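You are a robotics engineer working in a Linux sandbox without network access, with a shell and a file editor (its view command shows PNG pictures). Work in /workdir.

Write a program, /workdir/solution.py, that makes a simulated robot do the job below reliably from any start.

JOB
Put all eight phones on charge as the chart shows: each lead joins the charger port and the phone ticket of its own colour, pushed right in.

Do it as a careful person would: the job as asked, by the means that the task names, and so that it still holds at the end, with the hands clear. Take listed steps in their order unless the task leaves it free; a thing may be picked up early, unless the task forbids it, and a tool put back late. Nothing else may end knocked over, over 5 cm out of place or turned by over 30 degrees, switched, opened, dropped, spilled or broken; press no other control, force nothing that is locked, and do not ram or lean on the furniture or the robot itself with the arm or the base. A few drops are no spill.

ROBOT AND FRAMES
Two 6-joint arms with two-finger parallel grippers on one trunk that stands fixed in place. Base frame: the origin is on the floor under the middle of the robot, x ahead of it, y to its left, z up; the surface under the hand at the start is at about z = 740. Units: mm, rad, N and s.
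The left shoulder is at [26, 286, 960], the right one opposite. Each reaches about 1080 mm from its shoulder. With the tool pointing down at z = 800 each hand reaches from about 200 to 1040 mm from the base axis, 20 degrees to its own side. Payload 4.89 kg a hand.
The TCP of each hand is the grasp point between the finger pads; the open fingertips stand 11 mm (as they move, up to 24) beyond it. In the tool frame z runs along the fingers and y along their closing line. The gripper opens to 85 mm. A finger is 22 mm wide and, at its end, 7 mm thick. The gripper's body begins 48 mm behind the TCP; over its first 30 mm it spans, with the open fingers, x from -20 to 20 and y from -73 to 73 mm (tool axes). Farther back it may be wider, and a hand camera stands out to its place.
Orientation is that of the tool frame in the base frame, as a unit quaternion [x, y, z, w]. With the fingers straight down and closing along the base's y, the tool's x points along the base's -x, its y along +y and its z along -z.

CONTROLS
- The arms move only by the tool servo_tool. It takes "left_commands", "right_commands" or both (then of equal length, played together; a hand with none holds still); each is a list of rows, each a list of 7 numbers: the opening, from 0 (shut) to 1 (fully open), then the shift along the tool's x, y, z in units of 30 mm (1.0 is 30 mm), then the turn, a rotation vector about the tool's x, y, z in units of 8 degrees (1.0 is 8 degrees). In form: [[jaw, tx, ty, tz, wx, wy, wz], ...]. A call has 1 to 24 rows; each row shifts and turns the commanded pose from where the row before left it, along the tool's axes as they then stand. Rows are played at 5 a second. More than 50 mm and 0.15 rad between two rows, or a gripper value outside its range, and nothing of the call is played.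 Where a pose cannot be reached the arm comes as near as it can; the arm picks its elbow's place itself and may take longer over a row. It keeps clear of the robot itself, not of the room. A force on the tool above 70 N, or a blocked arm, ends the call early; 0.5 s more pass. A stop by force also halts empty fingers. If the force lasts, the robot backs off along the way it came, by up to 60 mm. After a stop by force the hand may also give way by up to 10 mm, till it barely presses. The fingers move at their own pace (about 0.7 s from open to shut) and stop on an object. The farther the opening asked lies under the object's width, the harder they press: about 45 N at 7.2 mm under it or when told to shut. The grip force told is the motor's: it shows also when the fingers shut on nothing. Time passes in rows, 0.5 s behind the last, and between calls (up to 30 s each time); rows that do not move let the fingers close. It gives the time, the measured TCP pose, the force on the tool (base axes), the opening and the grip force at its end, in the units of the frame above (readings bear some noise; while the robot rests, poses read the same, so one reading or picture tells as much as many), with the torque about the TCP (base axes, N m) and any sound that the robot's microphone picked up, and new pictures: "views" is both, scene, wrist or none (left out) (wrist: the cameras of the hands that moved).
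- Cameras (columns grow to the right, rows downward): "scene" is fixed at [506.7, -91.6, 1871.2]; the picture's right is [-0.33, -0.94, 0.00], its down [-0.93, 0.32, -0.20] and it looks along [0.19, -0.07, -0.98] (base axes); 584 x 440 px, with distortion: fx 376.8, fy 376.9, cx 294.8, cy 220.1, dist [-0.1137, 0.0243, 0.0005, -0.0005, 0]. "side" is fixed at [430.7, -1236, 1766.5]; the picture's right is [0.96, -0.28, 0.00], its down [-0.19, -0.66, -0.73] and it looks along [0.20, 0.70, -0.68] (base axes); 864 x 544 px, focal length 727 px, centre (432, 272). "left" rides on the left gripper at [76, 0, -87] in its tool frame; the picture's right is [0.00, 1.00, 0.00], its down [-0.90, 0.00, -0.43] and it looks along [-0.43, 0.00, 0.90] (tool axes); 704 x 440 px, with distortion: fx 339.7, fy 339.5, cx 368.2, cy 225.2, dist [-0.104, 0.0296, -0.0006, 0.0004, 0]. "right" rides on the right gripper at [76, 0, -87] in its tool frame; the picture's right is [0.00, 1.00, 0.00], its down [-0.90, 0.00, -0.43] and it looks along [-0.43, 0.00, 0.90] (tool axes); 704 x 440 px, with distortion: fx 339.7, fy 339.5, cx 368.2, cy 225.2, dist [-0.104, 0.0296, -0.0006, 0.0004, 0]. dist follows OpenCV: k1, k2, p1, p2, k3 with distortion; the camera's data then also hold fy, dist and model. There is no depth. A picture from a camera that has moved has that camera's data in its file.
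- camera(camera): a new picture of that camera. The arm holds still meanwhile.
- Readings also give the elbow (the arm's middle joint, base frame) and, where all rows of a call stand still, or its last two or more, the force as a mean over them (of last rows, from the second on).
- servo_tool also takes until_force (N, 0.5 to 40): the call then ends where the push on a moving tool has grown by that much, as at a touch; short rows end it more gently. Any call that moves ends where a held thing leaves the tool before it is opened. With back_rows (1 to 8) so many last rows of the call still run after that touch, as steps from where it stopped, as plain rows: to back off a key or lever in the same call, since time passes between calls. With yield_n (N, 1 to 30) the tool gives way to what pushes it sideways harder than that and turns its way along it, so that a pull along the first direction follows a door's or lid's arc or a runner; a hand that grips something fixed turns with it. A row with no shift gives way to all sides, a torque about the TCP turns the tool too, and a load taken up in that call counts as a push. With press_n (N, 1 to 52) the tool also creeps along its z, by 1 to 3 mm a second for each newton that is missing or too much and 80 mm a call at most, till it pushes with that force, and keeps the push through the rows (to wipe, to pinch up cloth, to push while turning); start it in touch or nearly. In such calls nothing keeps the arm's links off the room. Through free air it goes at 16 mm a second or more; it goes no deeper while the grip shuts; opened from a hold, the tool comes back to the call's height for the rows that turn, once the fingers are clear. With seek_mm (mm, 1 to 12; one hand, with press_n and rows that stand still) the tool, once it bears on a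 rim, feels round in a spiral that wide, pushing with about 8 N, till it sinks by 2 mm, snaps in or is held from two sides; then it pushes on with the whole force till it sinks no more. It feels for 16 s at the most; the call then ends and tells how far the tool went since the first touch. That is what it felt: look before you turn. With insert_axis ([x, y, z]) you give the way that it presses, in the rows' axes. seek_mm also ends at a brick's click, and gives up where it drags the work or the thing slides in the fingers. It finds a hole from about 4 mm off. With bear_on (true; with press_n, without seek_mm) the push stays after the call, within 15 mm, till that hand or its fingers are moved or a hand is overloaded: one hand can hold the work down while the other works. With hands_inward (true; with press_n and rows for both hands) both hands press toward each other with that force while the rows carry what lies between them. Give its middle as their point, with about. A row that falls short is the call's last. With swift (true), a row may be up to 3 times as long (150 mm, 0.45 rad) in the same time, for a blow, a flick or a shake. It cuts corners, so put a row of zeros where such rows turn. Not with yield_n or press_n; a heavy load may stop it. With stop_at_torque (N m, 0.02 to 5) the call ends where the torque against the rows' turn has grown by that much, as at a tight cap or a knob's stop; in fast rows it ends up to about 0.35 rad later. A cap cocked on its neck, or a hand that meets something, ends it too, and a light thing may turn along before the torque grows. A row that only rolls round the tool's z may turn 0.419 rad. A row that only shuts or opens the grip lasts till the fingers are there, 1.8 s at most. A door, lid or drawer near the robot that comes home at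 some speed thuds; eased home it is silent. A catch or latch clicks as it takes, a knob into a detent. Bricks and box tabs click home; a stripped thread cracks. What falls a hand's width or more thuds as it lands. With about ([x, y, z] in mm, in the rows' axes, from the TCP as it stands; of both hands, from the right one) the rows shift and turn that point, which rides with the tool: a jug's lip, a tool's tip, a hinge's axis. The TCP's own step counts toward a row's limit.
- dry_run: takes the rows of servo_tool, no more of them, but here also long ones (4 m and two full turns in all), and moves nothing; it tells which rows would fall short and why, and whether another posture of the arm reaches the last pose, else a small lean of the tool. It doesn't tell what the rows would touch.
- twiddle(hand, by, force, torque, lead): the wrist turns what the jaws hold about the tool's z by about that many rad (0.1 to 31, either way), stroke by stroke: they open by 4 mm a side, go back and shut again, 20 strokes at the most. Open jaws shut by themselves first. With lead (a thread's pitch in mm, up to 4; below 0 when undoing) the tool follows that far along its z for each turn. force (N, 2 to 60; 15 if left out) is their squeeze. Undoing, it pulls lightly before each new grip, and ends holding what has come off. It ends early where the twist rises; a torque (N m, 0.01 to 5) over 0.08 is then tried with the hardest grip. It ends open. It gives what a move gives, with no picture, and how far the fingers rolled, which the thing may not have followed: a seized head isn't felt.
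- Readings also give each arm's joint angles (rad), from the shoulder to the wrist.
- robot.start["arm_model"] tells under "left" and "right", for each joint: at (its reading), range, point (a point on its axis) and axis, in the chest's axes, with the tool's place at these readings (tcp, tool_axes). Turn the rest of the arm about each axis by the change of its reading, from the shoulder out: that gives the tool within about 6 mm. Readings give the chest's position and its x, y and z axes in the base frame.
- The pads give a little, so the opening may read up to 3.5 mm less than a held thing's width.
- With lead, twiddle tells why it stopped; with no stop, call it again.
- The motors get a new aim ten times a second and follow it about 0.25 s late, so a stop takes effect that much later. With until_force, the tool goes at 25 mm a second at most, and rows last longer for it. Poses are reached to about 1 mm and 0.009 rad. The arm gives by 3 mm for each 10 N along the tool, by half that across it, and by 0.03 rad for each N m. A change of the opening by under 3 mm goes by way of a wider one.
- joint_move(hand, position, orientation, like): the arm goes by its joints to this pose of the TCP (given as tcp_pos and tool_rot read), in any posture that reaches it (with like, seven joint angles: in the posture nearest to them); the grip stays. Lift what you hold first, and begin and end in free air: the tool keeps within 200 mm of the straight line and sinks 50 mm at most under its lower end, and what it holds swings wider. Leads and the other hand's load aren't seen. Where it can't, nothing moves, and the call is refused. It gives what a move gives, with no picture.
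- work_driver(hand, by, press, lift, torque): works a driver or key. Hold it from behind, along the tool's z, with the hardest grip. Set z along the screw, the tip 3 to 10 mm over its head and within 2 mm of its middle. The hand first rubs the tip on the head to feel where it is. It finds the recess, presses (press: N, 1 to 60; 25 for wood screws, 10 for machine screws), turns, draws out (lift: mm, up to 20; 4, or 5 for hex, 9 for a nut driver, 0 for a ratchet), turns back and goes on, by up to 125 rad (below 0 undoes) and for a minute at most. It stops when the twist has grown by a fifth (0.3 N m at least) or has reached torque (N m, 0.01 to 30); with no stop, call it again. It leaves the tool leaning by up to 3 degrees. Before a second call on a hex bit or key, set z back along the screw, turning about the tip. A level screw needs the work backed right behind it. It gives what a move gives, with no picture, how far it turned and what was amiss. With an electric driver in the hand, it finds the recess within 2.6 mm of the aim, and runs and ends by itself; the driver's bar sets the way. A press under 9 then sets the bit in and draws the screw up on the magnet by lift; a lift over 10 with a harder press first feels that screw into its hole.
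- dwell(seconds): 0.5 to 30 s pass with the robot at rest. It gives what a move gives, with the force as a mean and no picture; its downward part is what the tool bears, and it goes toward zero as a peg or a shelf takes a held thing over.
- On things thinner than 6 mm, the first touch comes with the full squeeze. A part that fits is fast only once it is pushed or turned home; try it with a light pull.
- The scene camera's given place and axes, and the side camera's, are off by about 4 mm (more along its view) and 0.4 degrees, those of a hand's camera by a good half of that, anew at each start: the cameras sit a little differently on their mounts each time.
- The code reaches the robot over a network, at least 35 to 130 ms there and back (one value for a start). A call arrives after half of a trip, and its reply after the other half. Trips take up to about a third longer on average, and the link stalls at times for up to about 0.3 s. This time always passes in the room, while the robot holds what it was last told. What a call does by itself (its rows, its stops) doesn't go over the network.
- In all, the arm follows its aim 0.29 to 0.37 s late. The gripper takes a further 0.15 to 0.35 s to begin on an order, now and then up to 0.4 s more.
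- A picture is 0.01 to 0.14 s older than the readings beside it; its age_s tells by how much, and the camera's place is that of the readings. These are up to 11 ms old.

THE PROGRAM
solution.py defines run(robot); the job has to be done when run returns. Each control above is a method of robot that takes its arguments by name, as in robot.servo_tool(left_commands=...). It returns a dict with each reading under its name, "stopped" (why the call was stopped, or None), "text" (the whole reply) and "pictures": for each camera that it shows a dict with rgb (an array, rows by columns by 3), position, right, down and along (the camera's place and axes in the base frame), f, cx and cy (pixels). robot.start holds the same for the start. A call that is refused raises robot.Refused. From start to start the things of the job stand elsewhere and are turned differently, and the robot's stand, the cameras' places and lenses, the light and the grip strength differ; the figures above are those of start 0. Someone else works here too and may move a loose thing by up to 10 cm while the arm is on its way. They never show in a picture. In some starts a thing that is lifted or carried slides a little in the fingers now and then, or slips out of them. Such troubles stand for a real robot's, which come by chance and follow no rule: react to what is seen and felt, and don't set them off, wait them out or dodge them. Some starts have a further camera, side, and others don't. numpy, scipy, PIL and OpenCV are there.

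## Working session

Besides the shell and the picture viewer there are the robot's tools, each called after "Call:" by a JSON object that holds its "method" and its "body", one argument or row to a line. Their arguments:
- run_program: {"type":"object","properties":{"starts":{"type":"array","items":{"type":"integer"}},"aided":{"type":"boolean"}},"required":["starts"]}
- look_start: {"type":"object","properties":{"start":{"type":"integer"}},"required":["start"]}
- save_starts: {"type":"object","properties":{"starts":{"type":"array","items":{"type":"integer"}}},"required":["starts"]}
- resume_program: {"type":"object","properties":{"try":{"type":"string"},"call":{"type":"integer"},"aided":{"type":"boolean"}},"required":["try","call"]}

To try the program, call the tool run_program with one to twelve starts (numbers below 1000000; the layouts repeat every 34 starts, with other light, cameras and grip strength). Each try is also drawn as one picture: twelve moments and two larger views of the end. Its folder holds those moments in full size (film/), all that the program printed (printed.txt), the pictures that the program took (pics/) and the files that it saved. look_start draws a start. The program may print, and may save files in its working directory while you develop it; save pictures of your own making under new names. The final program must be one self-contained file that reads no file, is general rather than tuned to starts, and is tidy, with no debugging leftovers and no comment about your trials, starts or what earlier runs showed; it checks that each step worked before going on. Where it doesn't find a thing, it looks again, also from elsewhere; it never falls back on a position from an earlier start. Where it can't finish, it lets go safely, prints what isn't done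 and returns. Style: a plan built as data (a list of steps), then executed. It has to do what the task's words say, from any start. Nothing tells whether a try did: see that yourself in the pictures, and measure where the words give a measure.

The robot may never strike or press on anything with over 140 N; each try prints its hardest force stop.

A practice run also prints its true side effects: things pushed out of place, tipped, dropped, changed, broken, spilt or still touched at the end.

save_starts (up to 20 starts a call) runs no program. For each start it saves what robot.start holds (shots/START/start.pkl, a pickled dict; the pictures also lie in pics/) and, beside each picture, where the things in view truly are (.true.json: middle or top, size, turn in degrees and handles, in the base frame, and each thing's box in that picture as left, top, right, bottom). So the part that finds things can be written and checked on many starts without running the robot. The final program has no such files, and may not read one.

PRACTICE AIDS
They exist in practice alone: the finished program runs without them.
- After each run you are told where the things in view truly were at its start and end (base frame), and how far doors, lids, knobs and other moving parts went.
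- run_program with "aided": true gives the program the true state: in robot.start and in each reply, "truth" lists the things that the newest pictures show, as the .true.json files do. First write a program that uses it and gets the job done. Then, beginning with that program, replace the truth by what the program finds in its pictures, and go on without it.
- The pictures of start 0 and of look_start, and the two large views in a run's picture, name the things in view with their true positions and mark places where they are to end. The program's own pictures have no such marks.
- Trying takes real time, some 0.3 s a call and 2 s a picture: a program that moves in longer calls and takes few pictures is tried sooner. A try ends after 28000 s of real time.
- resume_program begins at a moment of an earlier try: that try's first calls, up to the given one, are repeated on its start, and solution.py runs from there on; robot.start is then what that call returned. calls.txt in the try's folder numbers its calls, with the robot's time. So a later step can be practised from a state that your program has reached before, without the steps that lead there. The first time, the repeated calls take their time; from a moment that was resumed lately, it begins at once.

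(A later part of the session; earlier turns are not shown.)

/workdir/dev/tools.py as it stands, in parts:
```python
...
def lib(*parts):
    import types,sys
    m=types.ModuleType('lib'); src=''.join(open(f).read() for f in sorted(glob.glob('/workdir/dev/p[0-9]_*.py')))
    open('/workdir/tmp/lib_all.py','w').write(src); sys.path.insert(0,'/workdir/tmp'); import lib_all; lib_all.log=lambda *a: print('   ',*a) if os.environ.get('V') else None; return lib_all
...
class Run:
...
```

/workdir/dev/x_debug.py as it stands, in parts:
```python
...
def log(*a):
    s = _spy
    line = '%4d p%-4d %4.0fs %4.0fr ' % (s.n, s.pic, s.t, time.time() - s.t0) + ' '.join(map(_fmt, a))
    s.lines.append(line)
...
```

Call:
{"method": "run_program", "body": {
  "starts": [69,72,73,75,76,78,86,87,88,90,91,101]
}}

```text
start 69: the program ran to its end; ended at 938 s after 473 calls; force stops 0; side effects: none; picture: runs/020_start69/film.png
truly, at the start (base frame, mm): orange lead middle [814.0, -11.0, 743.0]; orange usb plug middle [814.0, 62.0, 744.0], turned 33.0 degrees; orange phone plug middle [845.0, 82.0, 743.0], turned 33.0 degrees; red lead middle [757.0, 145.0, 742.0]; red usb plug middle [715.0, 237.0, 744.0], turned 14.0 degrees; red phone plug middle [750.0, 249.0, 744.0], turned 14.0 degrees; yellow lead middle [781.0, -318.0, 742.0]; yellow usb plug middle [728.0, -403.0, 744.0], turned 157.0 degrees; yellow phone plug middle [761.0, -417.0, 743.0], turned 157.0 degrees; blue lead middle [669.0, 128.0, 742.0]; blue usb plug middle [599.0, 201.0, 744.0], turned 34.0 degrees; blue phone plug middle [629.0, 221.0, 743.0], turned 34.0 degrees; green lead middle [865.0, -489.0, 742.0]; green usb plug middle [843.0, -589.0, 744.0], turned 178.0 degrees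; green phone plug middle [879.0, -592.0, 744.0], turned 178.0 degrees; pink lead middle [670.0, -276.0, 742.0]
truly, at the end (base frame, mm): orange lead middle [797.0, 35.0, 772.0]; orange usb plug middle [819.0, -68.0, 770.0], turned -90.0 degrees; orange phone plug middle [899.0, 89.0, 811.0], turned -90.0 degrees; red lead middle [787.0, -39.0, 778.0]; red usb plug middle [819.0, -23.0, 770.0], turned -90.0 degrees; red phone plug middle [901.0, 14.0, 814.0], turned -90.0 degrees; yellow lead middle [779.0, -58.0, 767.0]; yellow usb plug middle [818.0, -112.0, 770.0], turned -90.0 degrees; yellow phone plug middle [899.0, -61.0, 810.0], turned -90.0 degrees; blue lead middle [792.0, -137.0, 779.0]; blue usb plug middle [818.0, -202.0, 770.0], turned -90.0 degrees; blue phone plug middle [899.0, -149.0, 810.0], turned -90.0 degrees; green lead middle [793.0, -226.0, 774.0]; green usb plug middle [818.0, -157.0, 770.0], turned -90.0 degrees; green phone plug middle [901.0, -224.0, 814.0], turned -90.0 degrees; pink lead middle [794.0, -254.0, 769.0]
plug_in red charger: the orange lead lies where its loop will be
All eight phones are on charge.
troubles 1 real 2347 cpu 164

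start 72: the program ran to its end; ended at 960 s after 502 calls; force stops 0; side effects: none; picture: runs/020_start72/film.png
truly, at the start (base frame, mm): orange lead middle [743.0, -206.0, 742.0]; orange usb plug middle [695.0, -121.0, 744.0], turned 27.0 degrees; orange phone plug middle [727.0, -105.0, 743.0], turned 27.0 degrees; red lead middle [663.0, 69.0, 742.0]; red usb plug middle [686.0, 168.0, 744.0], turned -24.0 degrees; red phone plug middle [720.0, 156.0, 744.0], turned -24.0 degrees; yellow lead middle [720.0, -290.0, 742.0]; yellow usb plug middle [705.0, -376.0, 744.0], turned 156.0 degrees; yellow phone plug middle [738.0, -390.0, 743.0], turned 156.0 degrees; blue lead middle [512.0, 45.0, 742.0]; blue usb plug middle [537.0, 143.0, 744.0], turned -25.0 degrees; blue phone plug middle [569.0, 128.0, 743.0], turned -25.0 degrees; green lead middle [816.0, -612.0, 742.0]; green usb plug middle [773.0, -704.0, 744.0], turned 165.0 degrees; green phone plug middle [807.0, -715.0, 744.0], turned 165.0 degrees; pink lead middle [604.0, -313.0, 742.0]
truly, at the end (base frame, mm): orange lead middle [740.0, -21.0, 774.0]; orange usb plug middle [769.0, -117.0, 770.0], turned -90.0 degrees; orange phone plug middle [849.0, 38.0, 810.0], turned -90.0 degrees; red lead middle [736.0, -88.0, 779.0]; red usb plug middle [768.0, -73.0, 770.0], turned -90.0 degrees; red phone plug middle [851.0, -36.0, 814.0], turned -90.0 degrees; yellow lead middle [722.0, -127.0, 769.0]; yellow usb plug middle [769.0, -163.0, 770.0], turned -90.0 degrees; yellow phone plug middle [849.0, -111.0, 810.0], turned -90.0 degrees; blue lead middle [740.0, -188.0, 783.0]; blue usb plug middle [768.0, -253.0, 770.0], turned -90.0 degrees; blue phone plug middle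 [849.0, -199.0, 810.0], turned -90.0 degrees; green lead middle [745.0, -276.0, 773.0]; green usb plug middle [768.0, -208.0, 770.0], turned -90.0 degrees; green phone plug middle [851.0, -274.0, 813.0], turned -90.0 degrees; pink lead middle [746.0, -305.0, 770.0]
set_aside orange charger: the right hand was stopped in row 8 (right hand): the held thing left the tool; the commanded pose is now the measured one
plug_in purple charger: the plug didn't go in
All eight phones are on charge.
troubles 2 real 2462 cpu 203

start 73: the program ran to its end; ended at 1050 s after 516 calls; force stops 0; side effects: none; picture: runs/020_start73/film.png
truly, at the start (base frame, mm): orange lead middle [803.0, -110.0, 742.0]; orange usb plug middle [736.0, -34.0, 744.0], turned 31.0 degrees; orange phone plug middle [767.0, -16.0, 743.0], turned 31.0 degrees; red lead middle [795.0, 54.0, 742.0]; red usb plug middle [822.0, 149.0, 744.0], turned -24.0 degrees; red phone plug middle [856.0, 137.0, 744.0], turned -24.0 degrees; yellow lead middle [666.0, -239.0, 742.0]; yellow usb plug middle [625.0, -332.0, 744.0], turned 167.0 degrees; yellow phone plug middle [660.0, -340.0, 743.0], turned 167.0 degrees; blue lead middle [788.0, 172.0, 742.0]; blue usb plug middle [772.0, 268.0, 744.0], turned 7.0 degrees; blue phone plug middle [808.0, 273.0, 743.0], turned 7.0 degrees; green lead middle [972.0, -634.0, 742.0]; green usb plug middle [900.0, -705.0, 744.0], turned 145.0 degrees; green phone plug middle [928.0, -728.0, 744.0], turned 145.0 degrees; pink lead middle [707.0, -364.0, 742.0]
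truly, at the end (base frame, mm): orange lead middle [838.0, -21.0, 780.0]; orange usb plug middle [868.0, -117.0, 771.0], turned -91.0 degrees; orange phone plug middle [949.0, 39.0, 810.0], turned -90.0 degrees; red lead middle [835.0, -81.0, 771.0]; red usb plug middle [869.0, -73.0, 770.0], turned -90.0 degrees; red phone plug middle [951.0, -36.0, 814.0], turned -90.0 degrees; yellow lead middle [828.0, -105.0, 771.0]; yellow usb plug middle [869.0, -162.0, 770.0], turned -90.0 degrees; yellow phone plug middle [949.0, -111.0, 810.0], turned -90.0 degrees; blue lead middle [841.0, -190.0, 773.0]; blue usb plug middle [868.0, -252.0, 771.0], turned -90.0 degrees; blue phone plug middle [949.0, -199.0, 810.0], turned -90.0 degrees; green lead middle [839.0, -276.0, 783.0]; green usb plug middle [868.0, -207.0, 770.0], turned -90.0 degrees; green phone plug middle [951.0, -274.0, 814.0], turned -90.0 degrees; pink lead middle [829.0, -356.0, 766.0]
All eight phones are on charge.
troubles 0 real 2504 cpu 182

start 75: the program ran to its end; ended at 906 s after 489 calls; force stops 0; side effects: none; picture: runs/020_start75/film.png
truly, at the start (base frame, mm): orange lead middle [710.0, -139.0, 742.0]; orange usb plug middle [669.0, -46.0, 744.0], turned 14.0 degrees; orange phone plug middle [704.0, -38.0, 743.0], turned 14.0 degrees; red lead middle [673.0, 131.0, 742.0]; red usb plug middle [649.0, 230.0, 744.0], turned 3.0 degrees; red phone plug middle [685.0, 234.0, 744.0], turned 3.0 degrees; yellow lead middle [692.0, -313.0, 742.0]; yellow usb plug middle [711.0, -412.0, 744.0], turned -159.0 degrees; yellow phone plug middle [744.0, -399.0, 743.0], turned -159.0 degrees; blue lead middle [559.0, 66.0, 742.0]; blue usb plug middle [558.0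, 167.0, 744.0], turned -10.0 degrees; blue phone plug middle [593.0, 161.0, 743.0], turned -10.0 degrees; green lead middle [692.0, -491.0, 742.0]; green usb plug middle [732.0, -585.0, 744.0], turned -147.0 degrees; green phone plug middle [763.0, -567.0, 744.0], turned -147.0 degrees; pink lead middle [548.0, -300.0, 742.0]
truly, at the end (base frame, mm): orange lead middle [738.0, -21.0, 779.0]; orange usb plug middle [768.0, -117.0, 771.0], turned -91.0 degrees; orange phone plug middle [849.0, 38.0, 810.0], turned -90.0 degrees; red lead middle [748.0, -91.0, 768.0]; red usb plug middle [769.0, -73.0, 770.0], turned -90.0 degrees; red phone plug middle [851.0, -36.0, 814.0], turned -90.0 degrees; yellow lead middle [728.0, -105.0, 770.0]; yellow usb plug middle [768.0, -163.0, 770.0], turned -90.0 degrees; yellow phone plug middle [849.0, -111.0, 810.0], turned -90.0 degrees; blue lead middle [740.0, -188.0, 779.0]; blue usb plug middle [768.0, -252.0, 770.0], turned -90.0 degrees; blue phone plug middle [849.0, -199.0, 810.0], turned -90.0 degrees; green lead middle [737.0, -275.0, 784.0]; green usb plug middle [768.0, -207.0, 770.0], turned -90.0 degrees; green phone plug middle [851.0, -274.0, 814.0], turned -90.0 degrees; pink lead middle [746.0, -315.0, 768.0]
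plug_in green charger: the white lead lies where its loop will be
All eight phones are on charge.
troubles 1 real 2342 cpu 182

start 76: the program ran to its end; ended at 931 s after 501 calls; force stops 0; side effects: none; picture: runs/020_start76/film.png
truly, at the start (base frame, mm): orange lead middle [781.0, -112.0, 742.0]; orange usb plug middle [723.0, -29.0, 744.0], turned 25.0 degrees; orange phone plug middle [756.0, -14.0, 743.0], turned 25.0 degrees; red lead middle [782.0, 169.0, 742.0]; red usb plug middle [825.0, 261.0, 744.0], turned -36.0 degrees; red phone plug middle [856.0, 242.0, 744.0], turned -36.0 degrees; yellow lead middle [790.0, -278.0, 742.0]; yellow usb plug middle [778.0, -378.0, 744.0], turned -176.0 degrees; yellow phone plug middle [814.0, -376.0, 743.0], turned -176.0 degrees; blue lead middle [670.0, 73.0, 742.0]; blue usb plug middle [597.0, 143.0, 744.0], turned 36.0 degrees; blue phone plug middle [626.0, 164.0, 743.0], turned 36.0 degrees; green lead middle [792.0, -489.0, 742.0]; green usb plug middle [788.0, -591.0, 744.0], turned -172.0 degrees; green phone plug middle [824.0, -588.0, 744.0], turned -172.0 degrees; pink lead middle [691.0, -235.0, 742.0]
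truly, at the end (base frame, mm): orange lead middle [790.0, 79.0, 777.0]; orange usb plug middle [818.0, -18.0, 770.0], turned -90.0 degrees; orange phone plug middle [899.0, 139.0, 810.0], turned -90.0 degrees; red lead middle [796.0, 88.0, 783.0]; red usb plug middle [819.0, 27.0, 770.0], turned -90.0 degrees; red phone plug middle [901.0, 64.0, 814.0], turned -90.0 degrees; yellow lead middle [778.0, -7.0, 769.0]; yellow usb plug middle [818.0, -62.0, 771.0], turned -90.0 degrees; yellow phone plug middle [899.0, -11.0, 810.0], turned -90.0 degrees; blue lead middle [789.0, -88.0, 782.0]; blue usb plug middle [818.0, -153.0, 771.0], turned -90.0 degrees; blue phone plug middle [899.0, -98.0, 811.0], turned -90.0 degrees; green lead middle [796.0, -176.0, 773.0]; green usb plug middle [818.0, -107.0, 770.0], turned -90.0 degrees; green phone plug middle [901.0, -174.0, 813.0], turned -90.0 degrees; pink lead middle [797.0, -216.0, 768.0]
plug_in yellow charger: the purple lead lies where its loop will be
All eight phones are on charge.
troubles 1 real 2264 cpu 156

start 78: the program ran to its end; ended at 846 s after 455 calls; force stops 0; side effects: none; picture: runs/020_start78/film.png
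truly, at the start (base frame, mm): orange lead middle [657.0, -141.0, 742.0]; orange usb plug middle [676.0, -49.0, 744.0], turned -32.0 degrees; orange phone plug middle [723.0, -55.0, 743.0], turned -31.0 degrees; red lead middle [654.0, 214.0, 742.0]; red usb plug middle [663.0, 313.0, 744.0], turned -17.0 degrees; red phone plug middle [699.0, 310.0, 744.0], turned -18.0 degrees; yellow lead middle [652.0, -192.0, 745.0]; yellow usb plug middle [637.0, -284.0, 744.0], turned -169.0 degrees; yellow phone plug middle [680.0, -296.0, 743.0], turned -171.0 degrees; blue lead middle [630.0, 105.0, 743.0]; blue usb plug middle [574.0, 191.0, 744.0], turned 23.0 degrees; blue phone plug middle [608.0, 202.0, 744.0], turned 24.0 degrees; green lead middle [735.0, -510.0, 742.0]; green usb plug middle [679.0, -594.0, 744.0], turned 157.0 degrees; green phone plug middle [712.0, -611.0, 744.0], turned 157.0 degrees; pink lead middle [523.0, -131.0, 743.0]
truly, at the end (base frame, mm): orange lead middle [738.0, 77.0, 779.0]; orange usb plug middle [767.0, -19.0, 771.0], turned -86.0 degrees; orange phone plug middle [849.0, 139.0, 810.0], turned -90.0 degrees; red lead middle [752.0, 15.0, 772.0]; red usb plug middle [769.0, 27.0, 770.0], turned -90.0 degrees; red phone plug middle [851.0, 64.0, 814.0], turned -90.0 degrees; yellow lead middle [728.0, -5.0, 770.0]; yellow usb plug middle [769.0, -63.0, 770.0], turned -90.0 degrees; yellow phone plug middle [849.0, -11.0, 810.0], turned -90.0 degrees; blue lead middle [740.0, -89.0, 779.0]; blue usb plug middle [768.0, -153.0, 770.0], turned -90.0 degrees; blue phone plug middle [849.0, -99.0, 810.0], turned -90.0 degrees; green lead middle [744.0, -176.0, 773.0]; green usb plug middle [768.0, -108.0, 770.0], turned -90.0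 degrees; green phone plug middle [851.0, -174.0, 813.0], turned -90.0 degrees; pink lead middle [747.0, -204.0, 770.0]
All eight phones are on charge.
troubles 0 real 2132 cpu 157

start 86: the program ran to its end; ended at 1382 s after 738 calls; force stops 0; side effects: none; picture: runs/020_start86/film.png
truly, at the start (base frame, mm): orange lead middle [773.0, -14.0, 742.0]; orange usb plug middle [770.0, 87.0, 744.0], turned -9.0 degrees; orange phone plug middle [806.0, 81.0, 743.0], turned -9.0 degrees; red lead middle [719.0, 102.0, 742.0]; red usb plug middle [764.0, 193.0, 744.0], turned -36.0 degrees; red phone plug middle [794.0, 174.0, 744.0], turned -36.0 degrees; yellow lead middle [714.0, -175.0, 744.0]; yellow usb plug middle [755.0, -269.0, 745.0], turned -147.0 degrees; yellow phone plug middle [785.0, -245.0, 743.0], turned -147.0 degrees; blue lead middle [682.0, 205.0, 742.0]; blue usb plug middle [662.0, 305.0, 744.0], turned 1.0 degrees; blue phone plug middle [698.0, 305.0, 743.0], turned 1.0 degrees; green lead middle [696.0, -394.0, 744.0]; green usb plug middle [731.0, -487.0, 744.0], turned -148.0 degrees; green phone plug middle [765.0, -475.0, 744.0], turned -150.0 degrees; pink lead middle [684.0, -170.0, 744.0]
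truly, at the end (base frame, mm): orange lead middle [787.0, 78.0, 780.0]; orange usb plug middle [818.0, -18.0, 771.0], turned -89.0 degrees; orange phone plug middle [898.0, 139.0, 811.0], turned -90.0 degrees; red lead middle [801.0, 7.0, 770.0]; red usb plug middle [818.0, 27.0, 770.0], turned -90.0 degrees; red phone plug middle [901.0, 64.0, 814.0], turned -90.0 degrees; yellow lead middle [783.0, -4.0, 790.0]; yellow usb plug middle [818.0, -62.0, 770.0], turned 90.0 degrees; yellow phone plug middle [899.0, -11.0, 811.0], turned 90.0 degrees; blue lead middle [799.0, -89.0, 768.0]; blue usb plug middle [818.0, -152.0, 770.0], turned -90.0 degrees; blue phone plug middle [899.0, -99.0, 810.0], turned -90.0 degrees; green lead middle [793.0, -176.0, 775.0]; green usb plug middle [818.0, -107.0, 770.0], turned -90.0 degrees; green phone plug middle [901.0, -174.0, 813.0], turned -90.0 degrees; pink lead middle [785.0, -278.0, 806.0]
plug_in pink charger: the fingers shut to 18.2 mm
plug_in pink charger: the fingers shut to 18.1 mm
plug_in pink charger: the other hand missed the plug
plug_in yellow charger: other leads crowd the plug
All eight phones are on charge.
troubles 4 real 3413 cpu 279

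start 87: the program ran to its end; ended at 1085 s after 539 calls; force stops 0; side effects: none; picture: runs/020_start87/film.png
truly, at the start (base frame, mm): orange lead middle [776.0, -194.0, 742.0]; orange usb plug middle [722.0, -108.0, 744.0], turned 22.0 degrees; orange phone plug middle [756.0, -95.0, 743.0], turned 22.0 degrees; red lead middle [925.0, 108.0, 742.0]; red usb plug middle [852.0, 179.0, 744.0], turned 35.0 degrees; red phone plug middle [881.0, 202.0, 744.0], turned 35.0 degrees; yellow lead middle [699.0, -200.0, 743.0]; yellow usb plug middle [709.0, -300.0, 745.0], turned -162.0 degrees; yellow phone plug middle [744.0, -290.0, 743.0], turned -167.0 degrees; blue lead middle [583.0, 47.0, 742.0]; blue usb plug middle [596.0, 148.0, 744.0], turned -18.0 degrees; blue phone plug middle [630.0, 137.0, 743.0], turned -18.0 degrees; green lead middle [753.0, -564.0, 742.0]; green usb plug middle [768.0, -665.0, 744.0], turned -161.0 degrees; green phone plug middle [803.0, -655.0, 744.0], turned -161.0 degrees; pink lead middle [597.0, -164.0, 742.0]
truly, at the end (base frame, mm): orange lead middle [788.0, 29.0, 778.0]; orange usb plug middle [818.0, -68.0, 770.0], turned -90.0 degrees; orange phone plug middle [899.0, 89.0, 810.0], turned -90.0 degrees; red lead middle [805.0, -54.0, 782.0]; red usb plug middle [819.0, -23.0, 770.0], turned -90.0 degrees; red phone plug middle [901.0, 13.0, 814.0], turned -89.0 degrees; yellow lead middle [778.0, -56.0, 770.0]; yellow usb plug middle [818.0, -113.0, 770.0], turned -90.0 degrees; yellow phone plug middle [899.0, -61.0, 810.0], turned -90.0 degrees; blue lead middle [789.0, -138.0, 782.0]; blue usb plug middle [819.0, -202.0, 770.0], turned -90.0 degrees; blue phone plug middle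 [899.0, -149.0, 810.0], turned -90.0 degrees; green lead middle [790.0, -226.0, 781.0]; green usb plug middle [818.0, -157.0, 770.0], turned -90.0 degrees; green phone plug middle [901.0, -224.0, 814.0], turned -90.0 degrees; pink lead middle [774.0, -293.0, 770.0]
plug_in blue charger: the right hand was stopped in row 8 (right hand): the held thing left the tool; the commanded pose is now the measured one
All eight phones are on charge.
troubles 1 real 2589 cpu 231

start 88: the program ran to its end; ended at 1099 s after 552 calls; force stops 0; side effects: none; picture: runs/020_start88/film.png
truly, at the start (base frame, mm): orange lead middle [708.0, -193.0, 742.0]; orange usb plug middle [647.0, -112.0, 744.0], turned 27.0 degrees; orange phone plug middle [679.0, -96.0, 743.0], turned 27.0 degrees; red lead middle [628.0, -4.0, 742.0]; red usb plug middle [602.0, 94.0, 744.0], turned 4.0 degrees; red phone plug middle [638.0, 99.0, 744.0], turned 4.0 degrees; yellow lead middle [641.0, -208.0, 743.0]; yellow usb plug middle [664.0, -307.0, 744.0], turned -158.0 degrees; yellow phone plug middle [694.0, -293.0, 744.0], turned -157.0 degrees; blue lead middle [658.0, 106.0, 743.0]; blue usb plug middle [692.0, 201.0, 744.0], turned -33.0 degrees; blue phone plug middle [722.0, 181.0, 743.0], turned -33.0 degrees; green lead middle [716.0, -508.0, 742.0]; green usb plug middle [678.0, -602.0, 744.0], turned 168.0 degrees; green phone plug middle [712.0, -612.0, 744.0], turned 168.0 degrees; pink lead middle [557.0, -261.0, 742.0]
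truly, at the end (base frame, mm): orange lead middle [738.0, -21.0, 779.0]; orange usb plug middle [768.0, -117.0, 771.0], turned -91.0 degrees; orange phone plug middle [849.0, 39.0, 810.0], turned -90.0 degrees; red lead middle [745.0, -89.0, 768.0]; red usb plug middle [769.0, -72.0, 770.0], turned -90.0 degrees; red phone plug middle [851.0, -36.0, 813.0], turned -90.0 degrees; yellow lead middle [728.0, -106.0, 770.0]; yellow usb plug middle [768.0, -162.0, 770.0], turned -90.0 degrees; yellow phone plug middle [849.0, -111.0, 811.0], turned -90.0 degrees; blue lead middle [747.0, -261.0, 774.0]; blue usb plug middle [769.0, -252.0, 770.0], turned -90.0 degrees; blue phone plug middle [849.0, -199.0, 810.0], turned -90.0 degrees; green lead middle [751.0, -271.0, 767.0]; green usb plug middle [769.0, -207.0, 770.0], turned -90.0 degrees; green phone plug middle [851.0, -274.0, 814.0], turned -90.0 degrees; pink lead middle [748.0, -302.0, 769.0]
set_aside purple charger: other leads crowd the plug
plug_in white phone: the fingers shut to 2.8 mm
All eight phones are on charge.
troubles 2 real 2769 cpu 260

start 90: the program ran to its end; ended at 999 s after 506 calls; force stops 0; side effects: none; picture: runs/020_start90/film.png
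truly, at the start (base frame, mm): orange lead middle [739.0, -20.0, 742.0]; orange usb plug middle [754.0, 80.0, 744.0], turned -19.0 degrees; orange phone plug middle [788.0, 68.0, 743.0], turned -19.0 degrees; red lead middle [721.0, 148.0, 742.0]; red usb plug middle [759.0, 242.0, 744.0], turned -32.0 degrees; red phone plug middle [791.0, 225.0, 744.0], turned -32.0 degrees; yellow lead middle [685.0, -179.0, 743.0]; yellow usb plug middle [701.0, -278.0, 744.0], turned -162.0 degrees; yellow phone plug middle [734.0, -267.0, 743.0], turned -160.0 degrees; blue lead middle [582.0, 7.0, 742.0]; blue usb plug middle [573.0, 108.0, 744.0], turned -5.0 degrees; blue phone plug middle [609.0, 104.0, 743.0], turned -5.0 degrees; green lead middle [664.0, -555.0, 742.0]; green usb plug middle [674.0, -659.0, 744.0], turned -155.0 degrees; green phone plug middle [708.0, -646.0, 744.0], turned -155.0 degrees; pink lead middle [542.0, -237.0, 742.0]
truly, at the end (base frame, mm): orange lead middle [737.0, 29.0, 780.0]; orange usb plug middle [768.0, -68.0, 770.0], turned -90.0 degrees; orange phone plug middle [849.0, 89.0, 810.0], turned -90.0 degrees; red lead middle [744.0, -39.0, 769.0]; red usb plug middle [769.0, -23.0, 770.0], turned -90.0 degrees; red phone plug middle [851.0, 14.0, 813.0], turned -90.0 degrees; yellow lead middle [729.0, -56.0, 771.0]; yellow usb plug middle [769.0, -113.0, 770.0], turned -90.0 degrees; yellow phone plug middle [849.0, -61.0, 810.0], turned -90.0 degrees; blue lead middle [747.0, -138.0, 769.0]; blue usb plug middle [768.0, -203.0, 770.0], turned -90.0 degrees; blue phone plug middle [849.0, -149.0, 810.0], turned -90.0 degrees; green lead middle [758.0, -226.0, 769.0]; green usb plug middle [768.0, -157.0, 770.0], turned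 -90.0 degrees; green phone plug middle [851.0, -224.0, 814.0], turned -90.0 degrees; pink lead middle [739.0, -264.0, 766.0]
plug_in yellow charger: other leads crowd the plug
All eight phones are on charge.
troubles 1 real 2523 cpu 218

start 91: the program ran to its end; ended at 1285 s after 643 calls; force stops 0; side effects: none; picture: runs/020_start91/film.png
truly, at the start (base frame, mm): orange lead middle [771.0, -158.0, 743.0]; orange usb plug middle [761.0, -56.0, 744.0], turned -5.0 degrees; orange phone plug middle [798.0, -62.0, 743.0], turned -5.0 degrees; red lead middle [822.0, 128.0, 742.0]; red usb plug middle [862.0, 221.0, 744.0], turned -34.0 degrees; red phone plug middle [893.0, 204.0, 744.0], turned -34.0 degrees; yellow lead middle [725.0, -246.0, 742.0]; yellow usb plug middle [764.0, -339.0, 744.0], turned -147.0 degrees; yellow phone plug middle [794.0, -320.0, 743.0], turned -147.0 degrees; blue lead middle [704.0, 95.0, 742.0]; blue usb plug middle [674.0, 192.0, 744.0], turned 7.0 degrees; blue phone plug middle [710.0, 196.0, 743.0], turned 7.0 degrees; green lead middle [826.0, -540.0, 742.0]; green usb plug middle [771.0, -625.0, 744.0], turned 158.0 degrees; green phone plug middle [803.0, -641.0, 744.0], turned 158.0 degrees; pink lead middle [620.0, -290.0, 742.0]
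truly, at the end (base frame, mm): orange lead middle [830.0, -20.0, 771.0]; orange usb plug middle [869.0, -117.0, 770.0], turned 90.0 degrees; orange phone plug middle [949.0, 39.0, 811.0], turned 90.0 degrees; red lead middle [840.0, -86.0, 771.0]; red usb plug middle [869.0, -73.0, 770.0], turned -90.0 degrees; red phone plug middle [951.0, -37.0, 813.0], turned -90.0 degrees; yellow lead middle [831.0, -102.0, 767.0]; yellow usb plug middle [869.0, -162.0, 770.0], turned -90.0 degrees; yellow phone plug middle [949.0, -111.0, 810.0], turned -90.0 degrees; blue lead middle [841.0, -188.0, 780.0]; blue usb plug middle [869.0, -253.0, 770.0], turned -90.0 degrees; blue phone plug middle [949.0, -199.0, 810.0], turned -90.0 degrees; green lead middle [854.0, -275.0, 771.0]; green usb plug middle [869.0, -207.0, 770.0], turned -90.0 degrees; green phone plug middle [951.0, -274.0, 814.0], turned -90.0 degrees; pink lead middle [836.0, -315.0, 768.0]
plug_in pink charger: the white lead lies where its loop will be
plug_in orange charger: other leads crowd the plug
set_aside orange charger: other leads crowd the plug
set_aside orange charger: other leads crowd the plug
plug_in white phone: the plug wasn't found
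All eight phones are on charge.
troubles 5 real 3099 cpu 298

start 101: the program ran to its end; ended at 870 s after 465 calls; force stops 0; side effects: none; picture: runs/020_start101/film.png
truly, at the start (base frame, mm): orange lead middle [744.0, -128.0, 742.0]; orange usb plug middle [701.0, -39.0, 744.0], turned 19.0 degrees; orange phone plug middle [735.0, -27.0, 743.0], turned 19.0 degrees; red lead middle [643.0, 120.0, 743.0]; red usb plug middle [672.0, 217.0, 744.0], turned -27.0 degrees; red phone plug middle [705.0, 203.0, 744.0], turned -26.0 degrees; yellow lead middle [666.0, -234.0, 742.0]; yellow usb plug middle [693.0, -331.0, 744.0], turned -154.0 degrees; yellow phone plug middle [725.0, -315.0, 743.0], turned -154.0 degrees; blue lead middle [618.0, 30.0, 743.0]; blue usb plug middle [554.0, 108.0, 744.0], turned 29.0 degrees; blue phone plug middle [580.0, 123.0, 744.0], turned 31.0 degrees; green lead middle [772.0, -532.0, 742.0]; green usb plug middle [739.0, -628.0, 744.0], turned 171.0 degrees; green phone plug middle [774.0, -636.0, 744.0], turned 171.0 degrees; pink lead middle [594.0, -329.0, 742.0]
truly, at the end (base frame, mm): orange lead middle [739.0, -21.0, 778.0]; orange usb plug middle [768.0, -117.0, 771.0], turned -91.0 degrees; orange phone plug middle [849.0, 39.0, 810.0], turned -90.0 degrees; red lead middle [747.0, -11.0, 783.0]; red usb plug middle [769.0, -73.0, 770.0], turned -90.0 degrees; red phone plug middle [851.0, -36.0, 814.0], turned -90.0 degrees; yellow lead middle [729.0, -105.0, 767.0]; yellow usb plug middle [768.0, -163.0, 770.0], turned -90.0 degrees; yellow phone plug middle [849.0, -111.0, 810.0], turned -90.0 degrees; blue lead middle [737.0, -190.0, 781.0]; blue usb plug middle [768.0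, -252.0, 770.0], turned -90.0 degrees; blue phone plug middle [849.0, -199.0, 810.0], turned -90.0 degrees; green lead middle [743.0, -276.0, 773.0]; green usb plug middle [768.0, -208.0, 770.0], turned -90.0 degrees; green phone plug middle [851.0, -274.0, 814.0], turned -90.0 degrees; pink lead middle [747.0, -305.0, 770.0]
All eight phones are on charge.
troubles 0 real 2309 cpu 165
```

```bash
cd /workdir; cp -r dev old/dev_v5; ls runs/020_start78 runs/020_start78/film; cat runs/020_start78/printed.txt | cut -c1-300; awk '/== plug_in orange charger/,/== plug_in orange phone/' runs/020_start78/log.txt | cut -c1-150; grep inspect runs/020_start78/log.txt | cut -c20-100
```

```text
runs/020_start78:
calls.txt
film
film.png
log.pkl
log.txt
pics
printed.txt
solution.py

runs/020_start78/film:
00_0s.png
01_26s.png
02_79s.png
03_100s.png
04_161s.png
05_199s.png
06_291s.png
07_362s.png
08_449s.png
09_555s.png
10_691s.png
11_846s.png
All eight phones are on charge.
troubles 0 real 2132 cpu 157
 128 p124   297s  772r == plug_in orange charger
 133 p133   309s  789r sight right [-61.4 -565.4 4.0 -159.2 -1.3 0.9] 0.95 -> [-61.9 -565.0 4.0 -156.9 -0.0 -0.0] 0.93
 133 p133   309s  790r grip right [-45.8 -558.1 24.5 -156.9 -0.0 -0.0] 26.00 0.00
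 135 p133   314s  795r down [-1.3 -0.6 0.9 -0.3 0.0 0.2] [0.0 0.0 0.0] False
 136 p133   316s  797r width 15.80 [0.2 0.5 -0.1]
 136 p133   316s  797r taken 15.80 [0.2 0.5 -0.1] [-47.1 -558.7 25.3 -157.2 0.0 0.2]
 139 p139   323s  821r landing [-239.3 154.7] 14.20 side -1.00 aside -9.00
 142 p142   328s  838r hold [16.0 -0.0 -21.4] 0.05 seen [1.3 0.4 -1.6] [0.0 -2.8 -0.0] 0.84
 144 p142   331s  848r ready (0, 0) [-0.1 0.8 -0.4 0.0]
 145 p142   332s  851r ready (0, 0) [0.3 0.2 0.0 0.0]
 147 p146   335s  861r enter [3.2 0.2 0.6 0.0] [-5.4 -0.4 3.3] False
 148 p146   338s  870r push -0.26 [-20.2 -3.8 3.9] ['snap'] False
 150 p146   341s  882r == plug_in orange phone
99r == inspect_plugs
19r inspect purple round -0.24 0.97 1.00
20r inspect orange flat -1.00 0.91 1.00
20r inspect red usb 0.05 0.76 1.00
20r inspect yellow flat -1.13 0.81 1.00
20r inspect purple usb 0.03 0.73 0.78
20r inspect orange usb 1.26 0.74 1.00
21r inspect white flat -0.16 0.94 1.00
21r inspect pink flat -0.29 0.77 1.00
21r inspect green round -1.04 0.94 1.00
21r inspect yellow usb 0.31 0.78 1.00
21r inspect blue flat -1.00 0.96 1.00
21r inspect white usb -2.28 0.84 1.00
21r inspect pink usb 0.26 0.71 1.00
21r inspect green usb -2.01 0.85 1.00
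22r inspect blue usb 0.14 0.78 1.00
22r inspect red round -0.86 0.55 1.00
```

View /workdir/runs/020_start78/film.png

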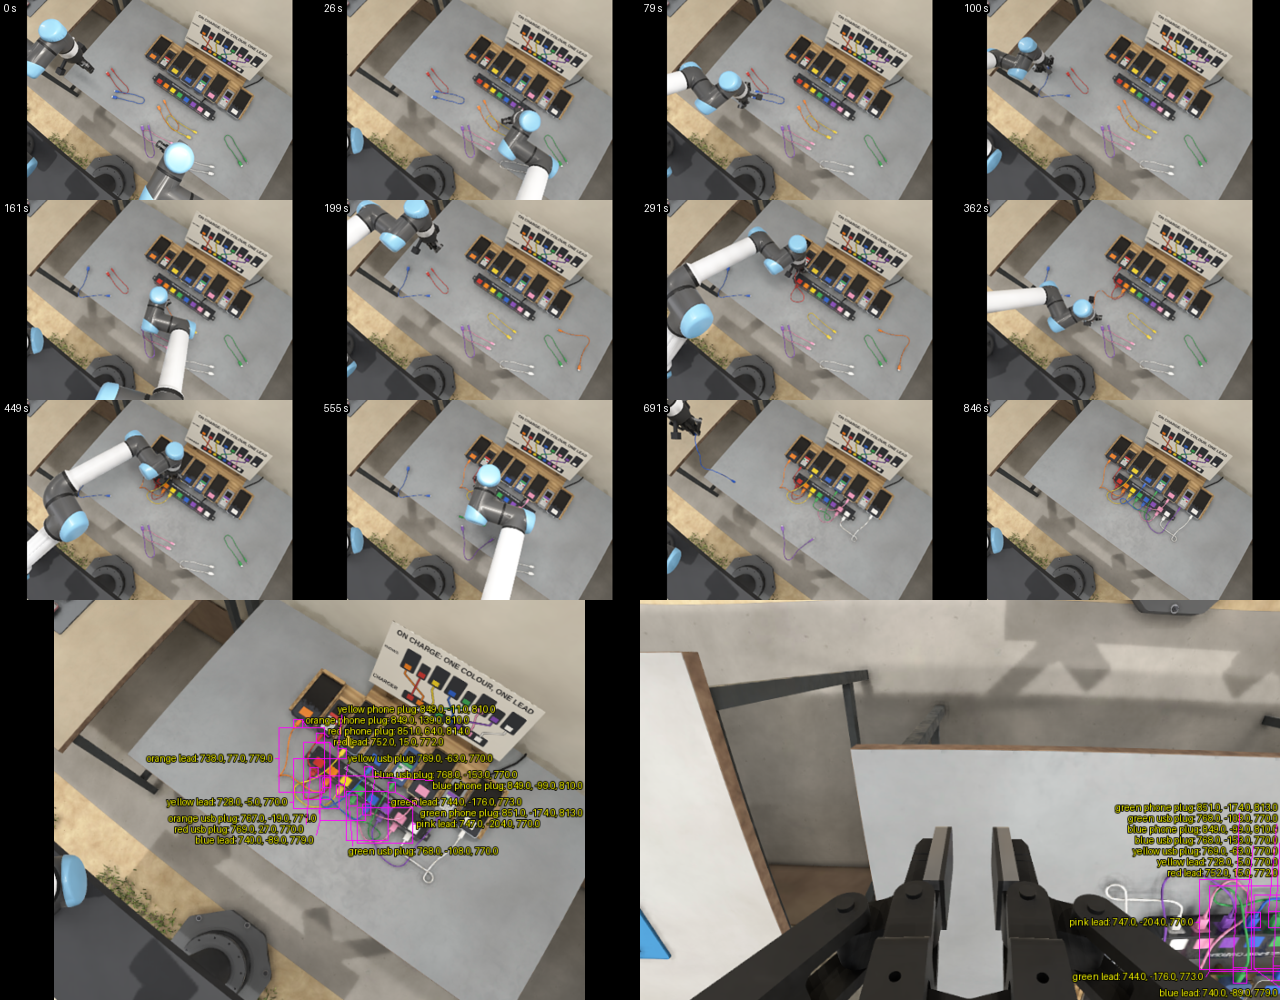

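```bash
cd /workdir; cat > tmp/e24.py <<'EOF'
import sys; sys.path.insert(0,'/workdir/tmp')
from e20 import *
import collections
B=collections.defaultdict(list)
for d in sorted(glob.glob('runs/0[12][70]_*')):
    if not os.path.exists(d+'/log.txt') or d[5:8]=='010': continue
    for l in open(d+'/log.txt'):
        w=l.split()
        if len(w)>4 and w[4]=='inspect': B[w[5],w[6]].append((float(w[7]),float(w[8]),float(w[9]),d[5:]))
for k in sorted(B,key=lambda k:(k[1]!='usb',k)):
    a=np.array([x[:3] for x in B[k]]); m=max(B[k]); print(k,len(a),'back',np.percentile(a[:,0],[0,10,50,90,100]).round(2),'agree min',a[:,1].min(),'share min',a[:,2].min(),m[3])
EOF
python tmp/e24.py; grep -n "inspect_plugs" runs/020_start78/log.txt; python - <<'EOF'
import sys; sys.path.insert(0,'/workdir/dev')
from tools import *
R=Run('020_start78',lib()); ns=sorted(R.files)[-7:]; print(ns)
cv2.imwrite('tmp/a.png',np.vstack([np.hstack([cv2.imread(R.files[n])[:330] for n in ns[i:i+2]]) for i in (0,2,4)]))
EOF
```

```text
('blue', 'usb') 22 back [-2.35 -2.21 -1.81  0.19  0.72] agree min 0.7 share min 1.0 020_start73
('green', 'usb') 22 back [-2.29 -2.22 -2.   -0.    0.27] agree min 0.74 share min 1.0 020_start88
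('orange', 'usb') 22 back [-2.3  -1.65  0.48  0.98  1.27] agree min 0.47 share min 0.86 017_start31
('pink', 'usb') 23 back [-2.15  0.06  0.4   1.12  1.49] agree min 0.45 share min 1.0 020_start73
('purple', 'usb') 22 back [-2.38 -2.35 -1.88  0.35  0.67] agree min 0.54 share min 0.76 020_start75
('red', 'usb') 22 back [-2.24 -1.95 -0.    0.53  0.65] agree min 0.46 share min 0.99 020_start86
('white', 'usb') 23 back [-2.49 -2.39 -1.52  0.19  0.43] agree min 0.63 share min 0.77 017_start27
('yellow', 'usb') 22 back [-2.37 -2.02  0.27  0.78  0.84] agree min 0.42 share min 0.75 020_start76
('blue', 'flat') 22 back [-1.53 -1.01 -0.72 -0.47 -0.41] agree min 0.53 share min 1.0 020_start76
('green', 'round') 22 back [-1.42 -1.17 -0.96 -0.6  -0.32] agree min 0.84 share min 1.0 020_start90
('orange', 'flat') 22 back [-2.02 -1.62 -1.16 -0.63  0.13] agree min 0.69 share min 1.0 020_start86
('pink', 'flat') 23 back [-0.8  -0.69 -0.29  0.21  1.61] agree min 0.6 share min 1.0 020_start73
('purple', 'round') 22 back [-1.33 -0.86 -0.68 -0.24 -0.04] agree min 0.89 share min 1.0 020_start86
('red', 'round') 22 back [-1.85 -1.35 -0.78 -0.15 -0.08] agree min 0.55 share min 1.0 020_start88
('white', 'flat') 22 back [-3.03 -2.7  -0.74 -0.08  0.21] agree min 0.64 share min 0.91 020_start91
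('yellow', 'flat') 22 back [-1.26 -1.19 -0.75 -0.46  0.07] agree min 0.55 share min 1.0 020_start86
239: 440 p436   826s 2099r == inspect_plugs
[442, 444, 446, 448, 450, 452, 454]
```

View /workdir/tmp/a.png

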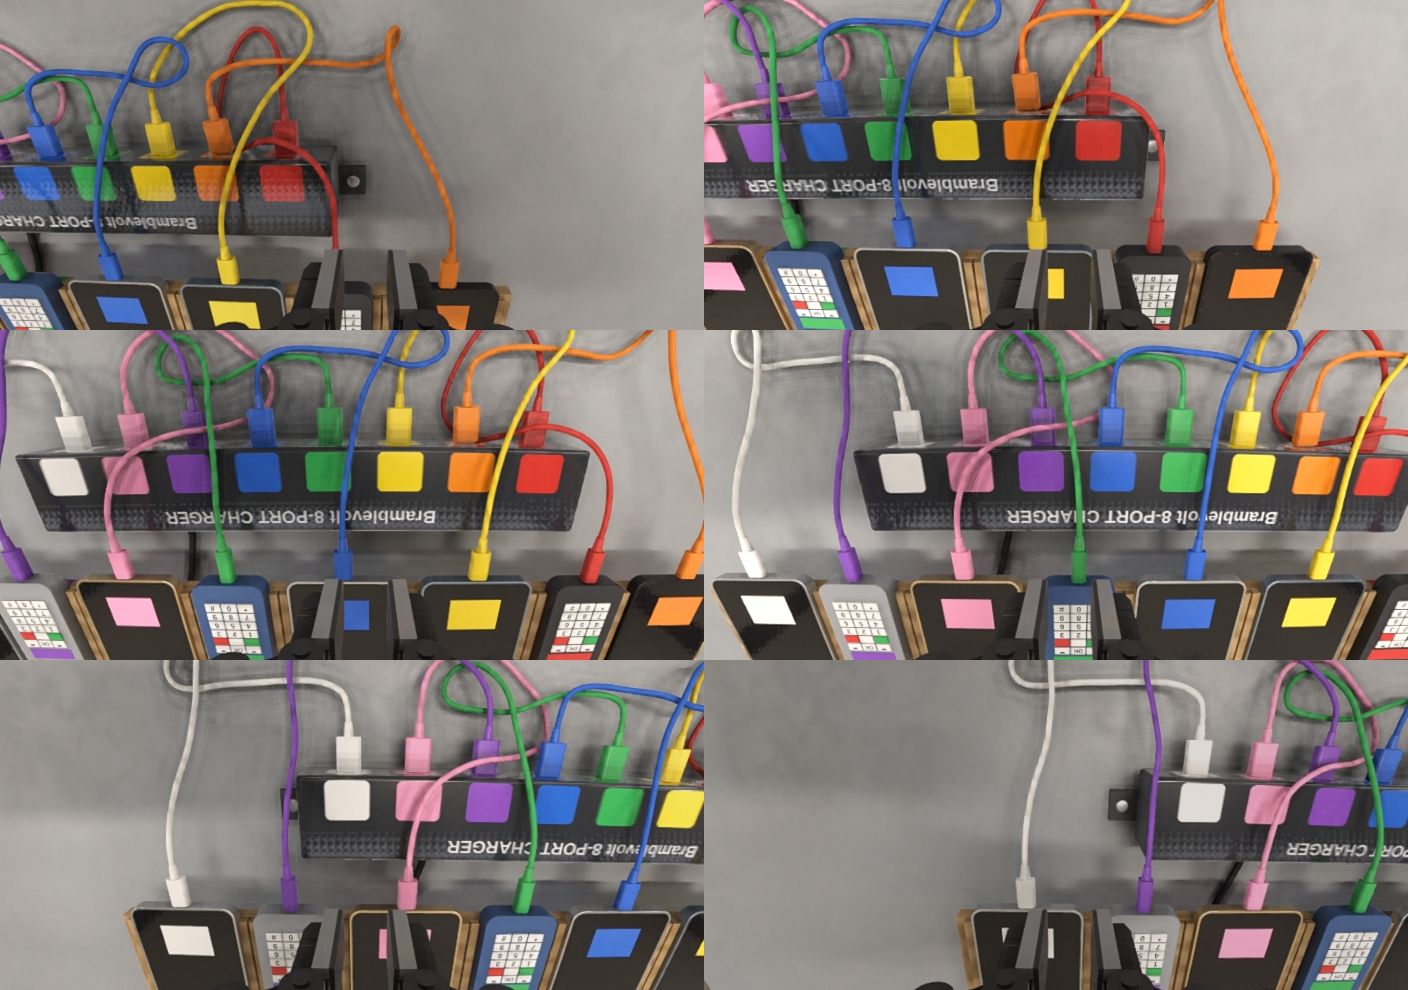

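```bash
cd /workdir && ls && wc -l dev/*.py && ls runs | tail -30 && cat build.sh
```

```text
build.sh
data
dev
mk.sh
old
pics
runs
shots
solution.py
start0
tmp
    40 dev/base0.py
    49 dev/geo.py
   355 dev/p1_base.py
   350 dev/p2_plug.py
    59 dev/p3_phone.py
   164 dev/p4_arm.py
   815 dev/p5_job.py
    36 dev/tools.py
    39 dev/x_debug.py
   104 dev/x_edge.py
    52 dev/x_hang.py
    19 dev/x_survey.py
    19 dev/x_tol.py
  2101 total
016_start1
016_start16
016_start34
016_start50
017_start0
017_start15
017_start16
017_start2
017_start21
017_start25
017_start27
017_start3
017_start30
017_start31
017_start6
017_start9
018_start3
019_start16
020_start101
020_start69
020_start72
020_start73
020_start75
020_start76
020_start78
020_start86
020_start87
020_start88
020_start90
020_start91
#!/bin/bash
cd /workdir
if [ "$1" = final ]; then cat dev/p[0-9]_*.py | grep -v '#D$' > solution.py; else cat dev/p[0-9]_*.py dev/x_debug.py > solution.py; fi
python -m pyflakes solution.py 2>/dev/null; python -c "import solution" && wc -l solution.py
```

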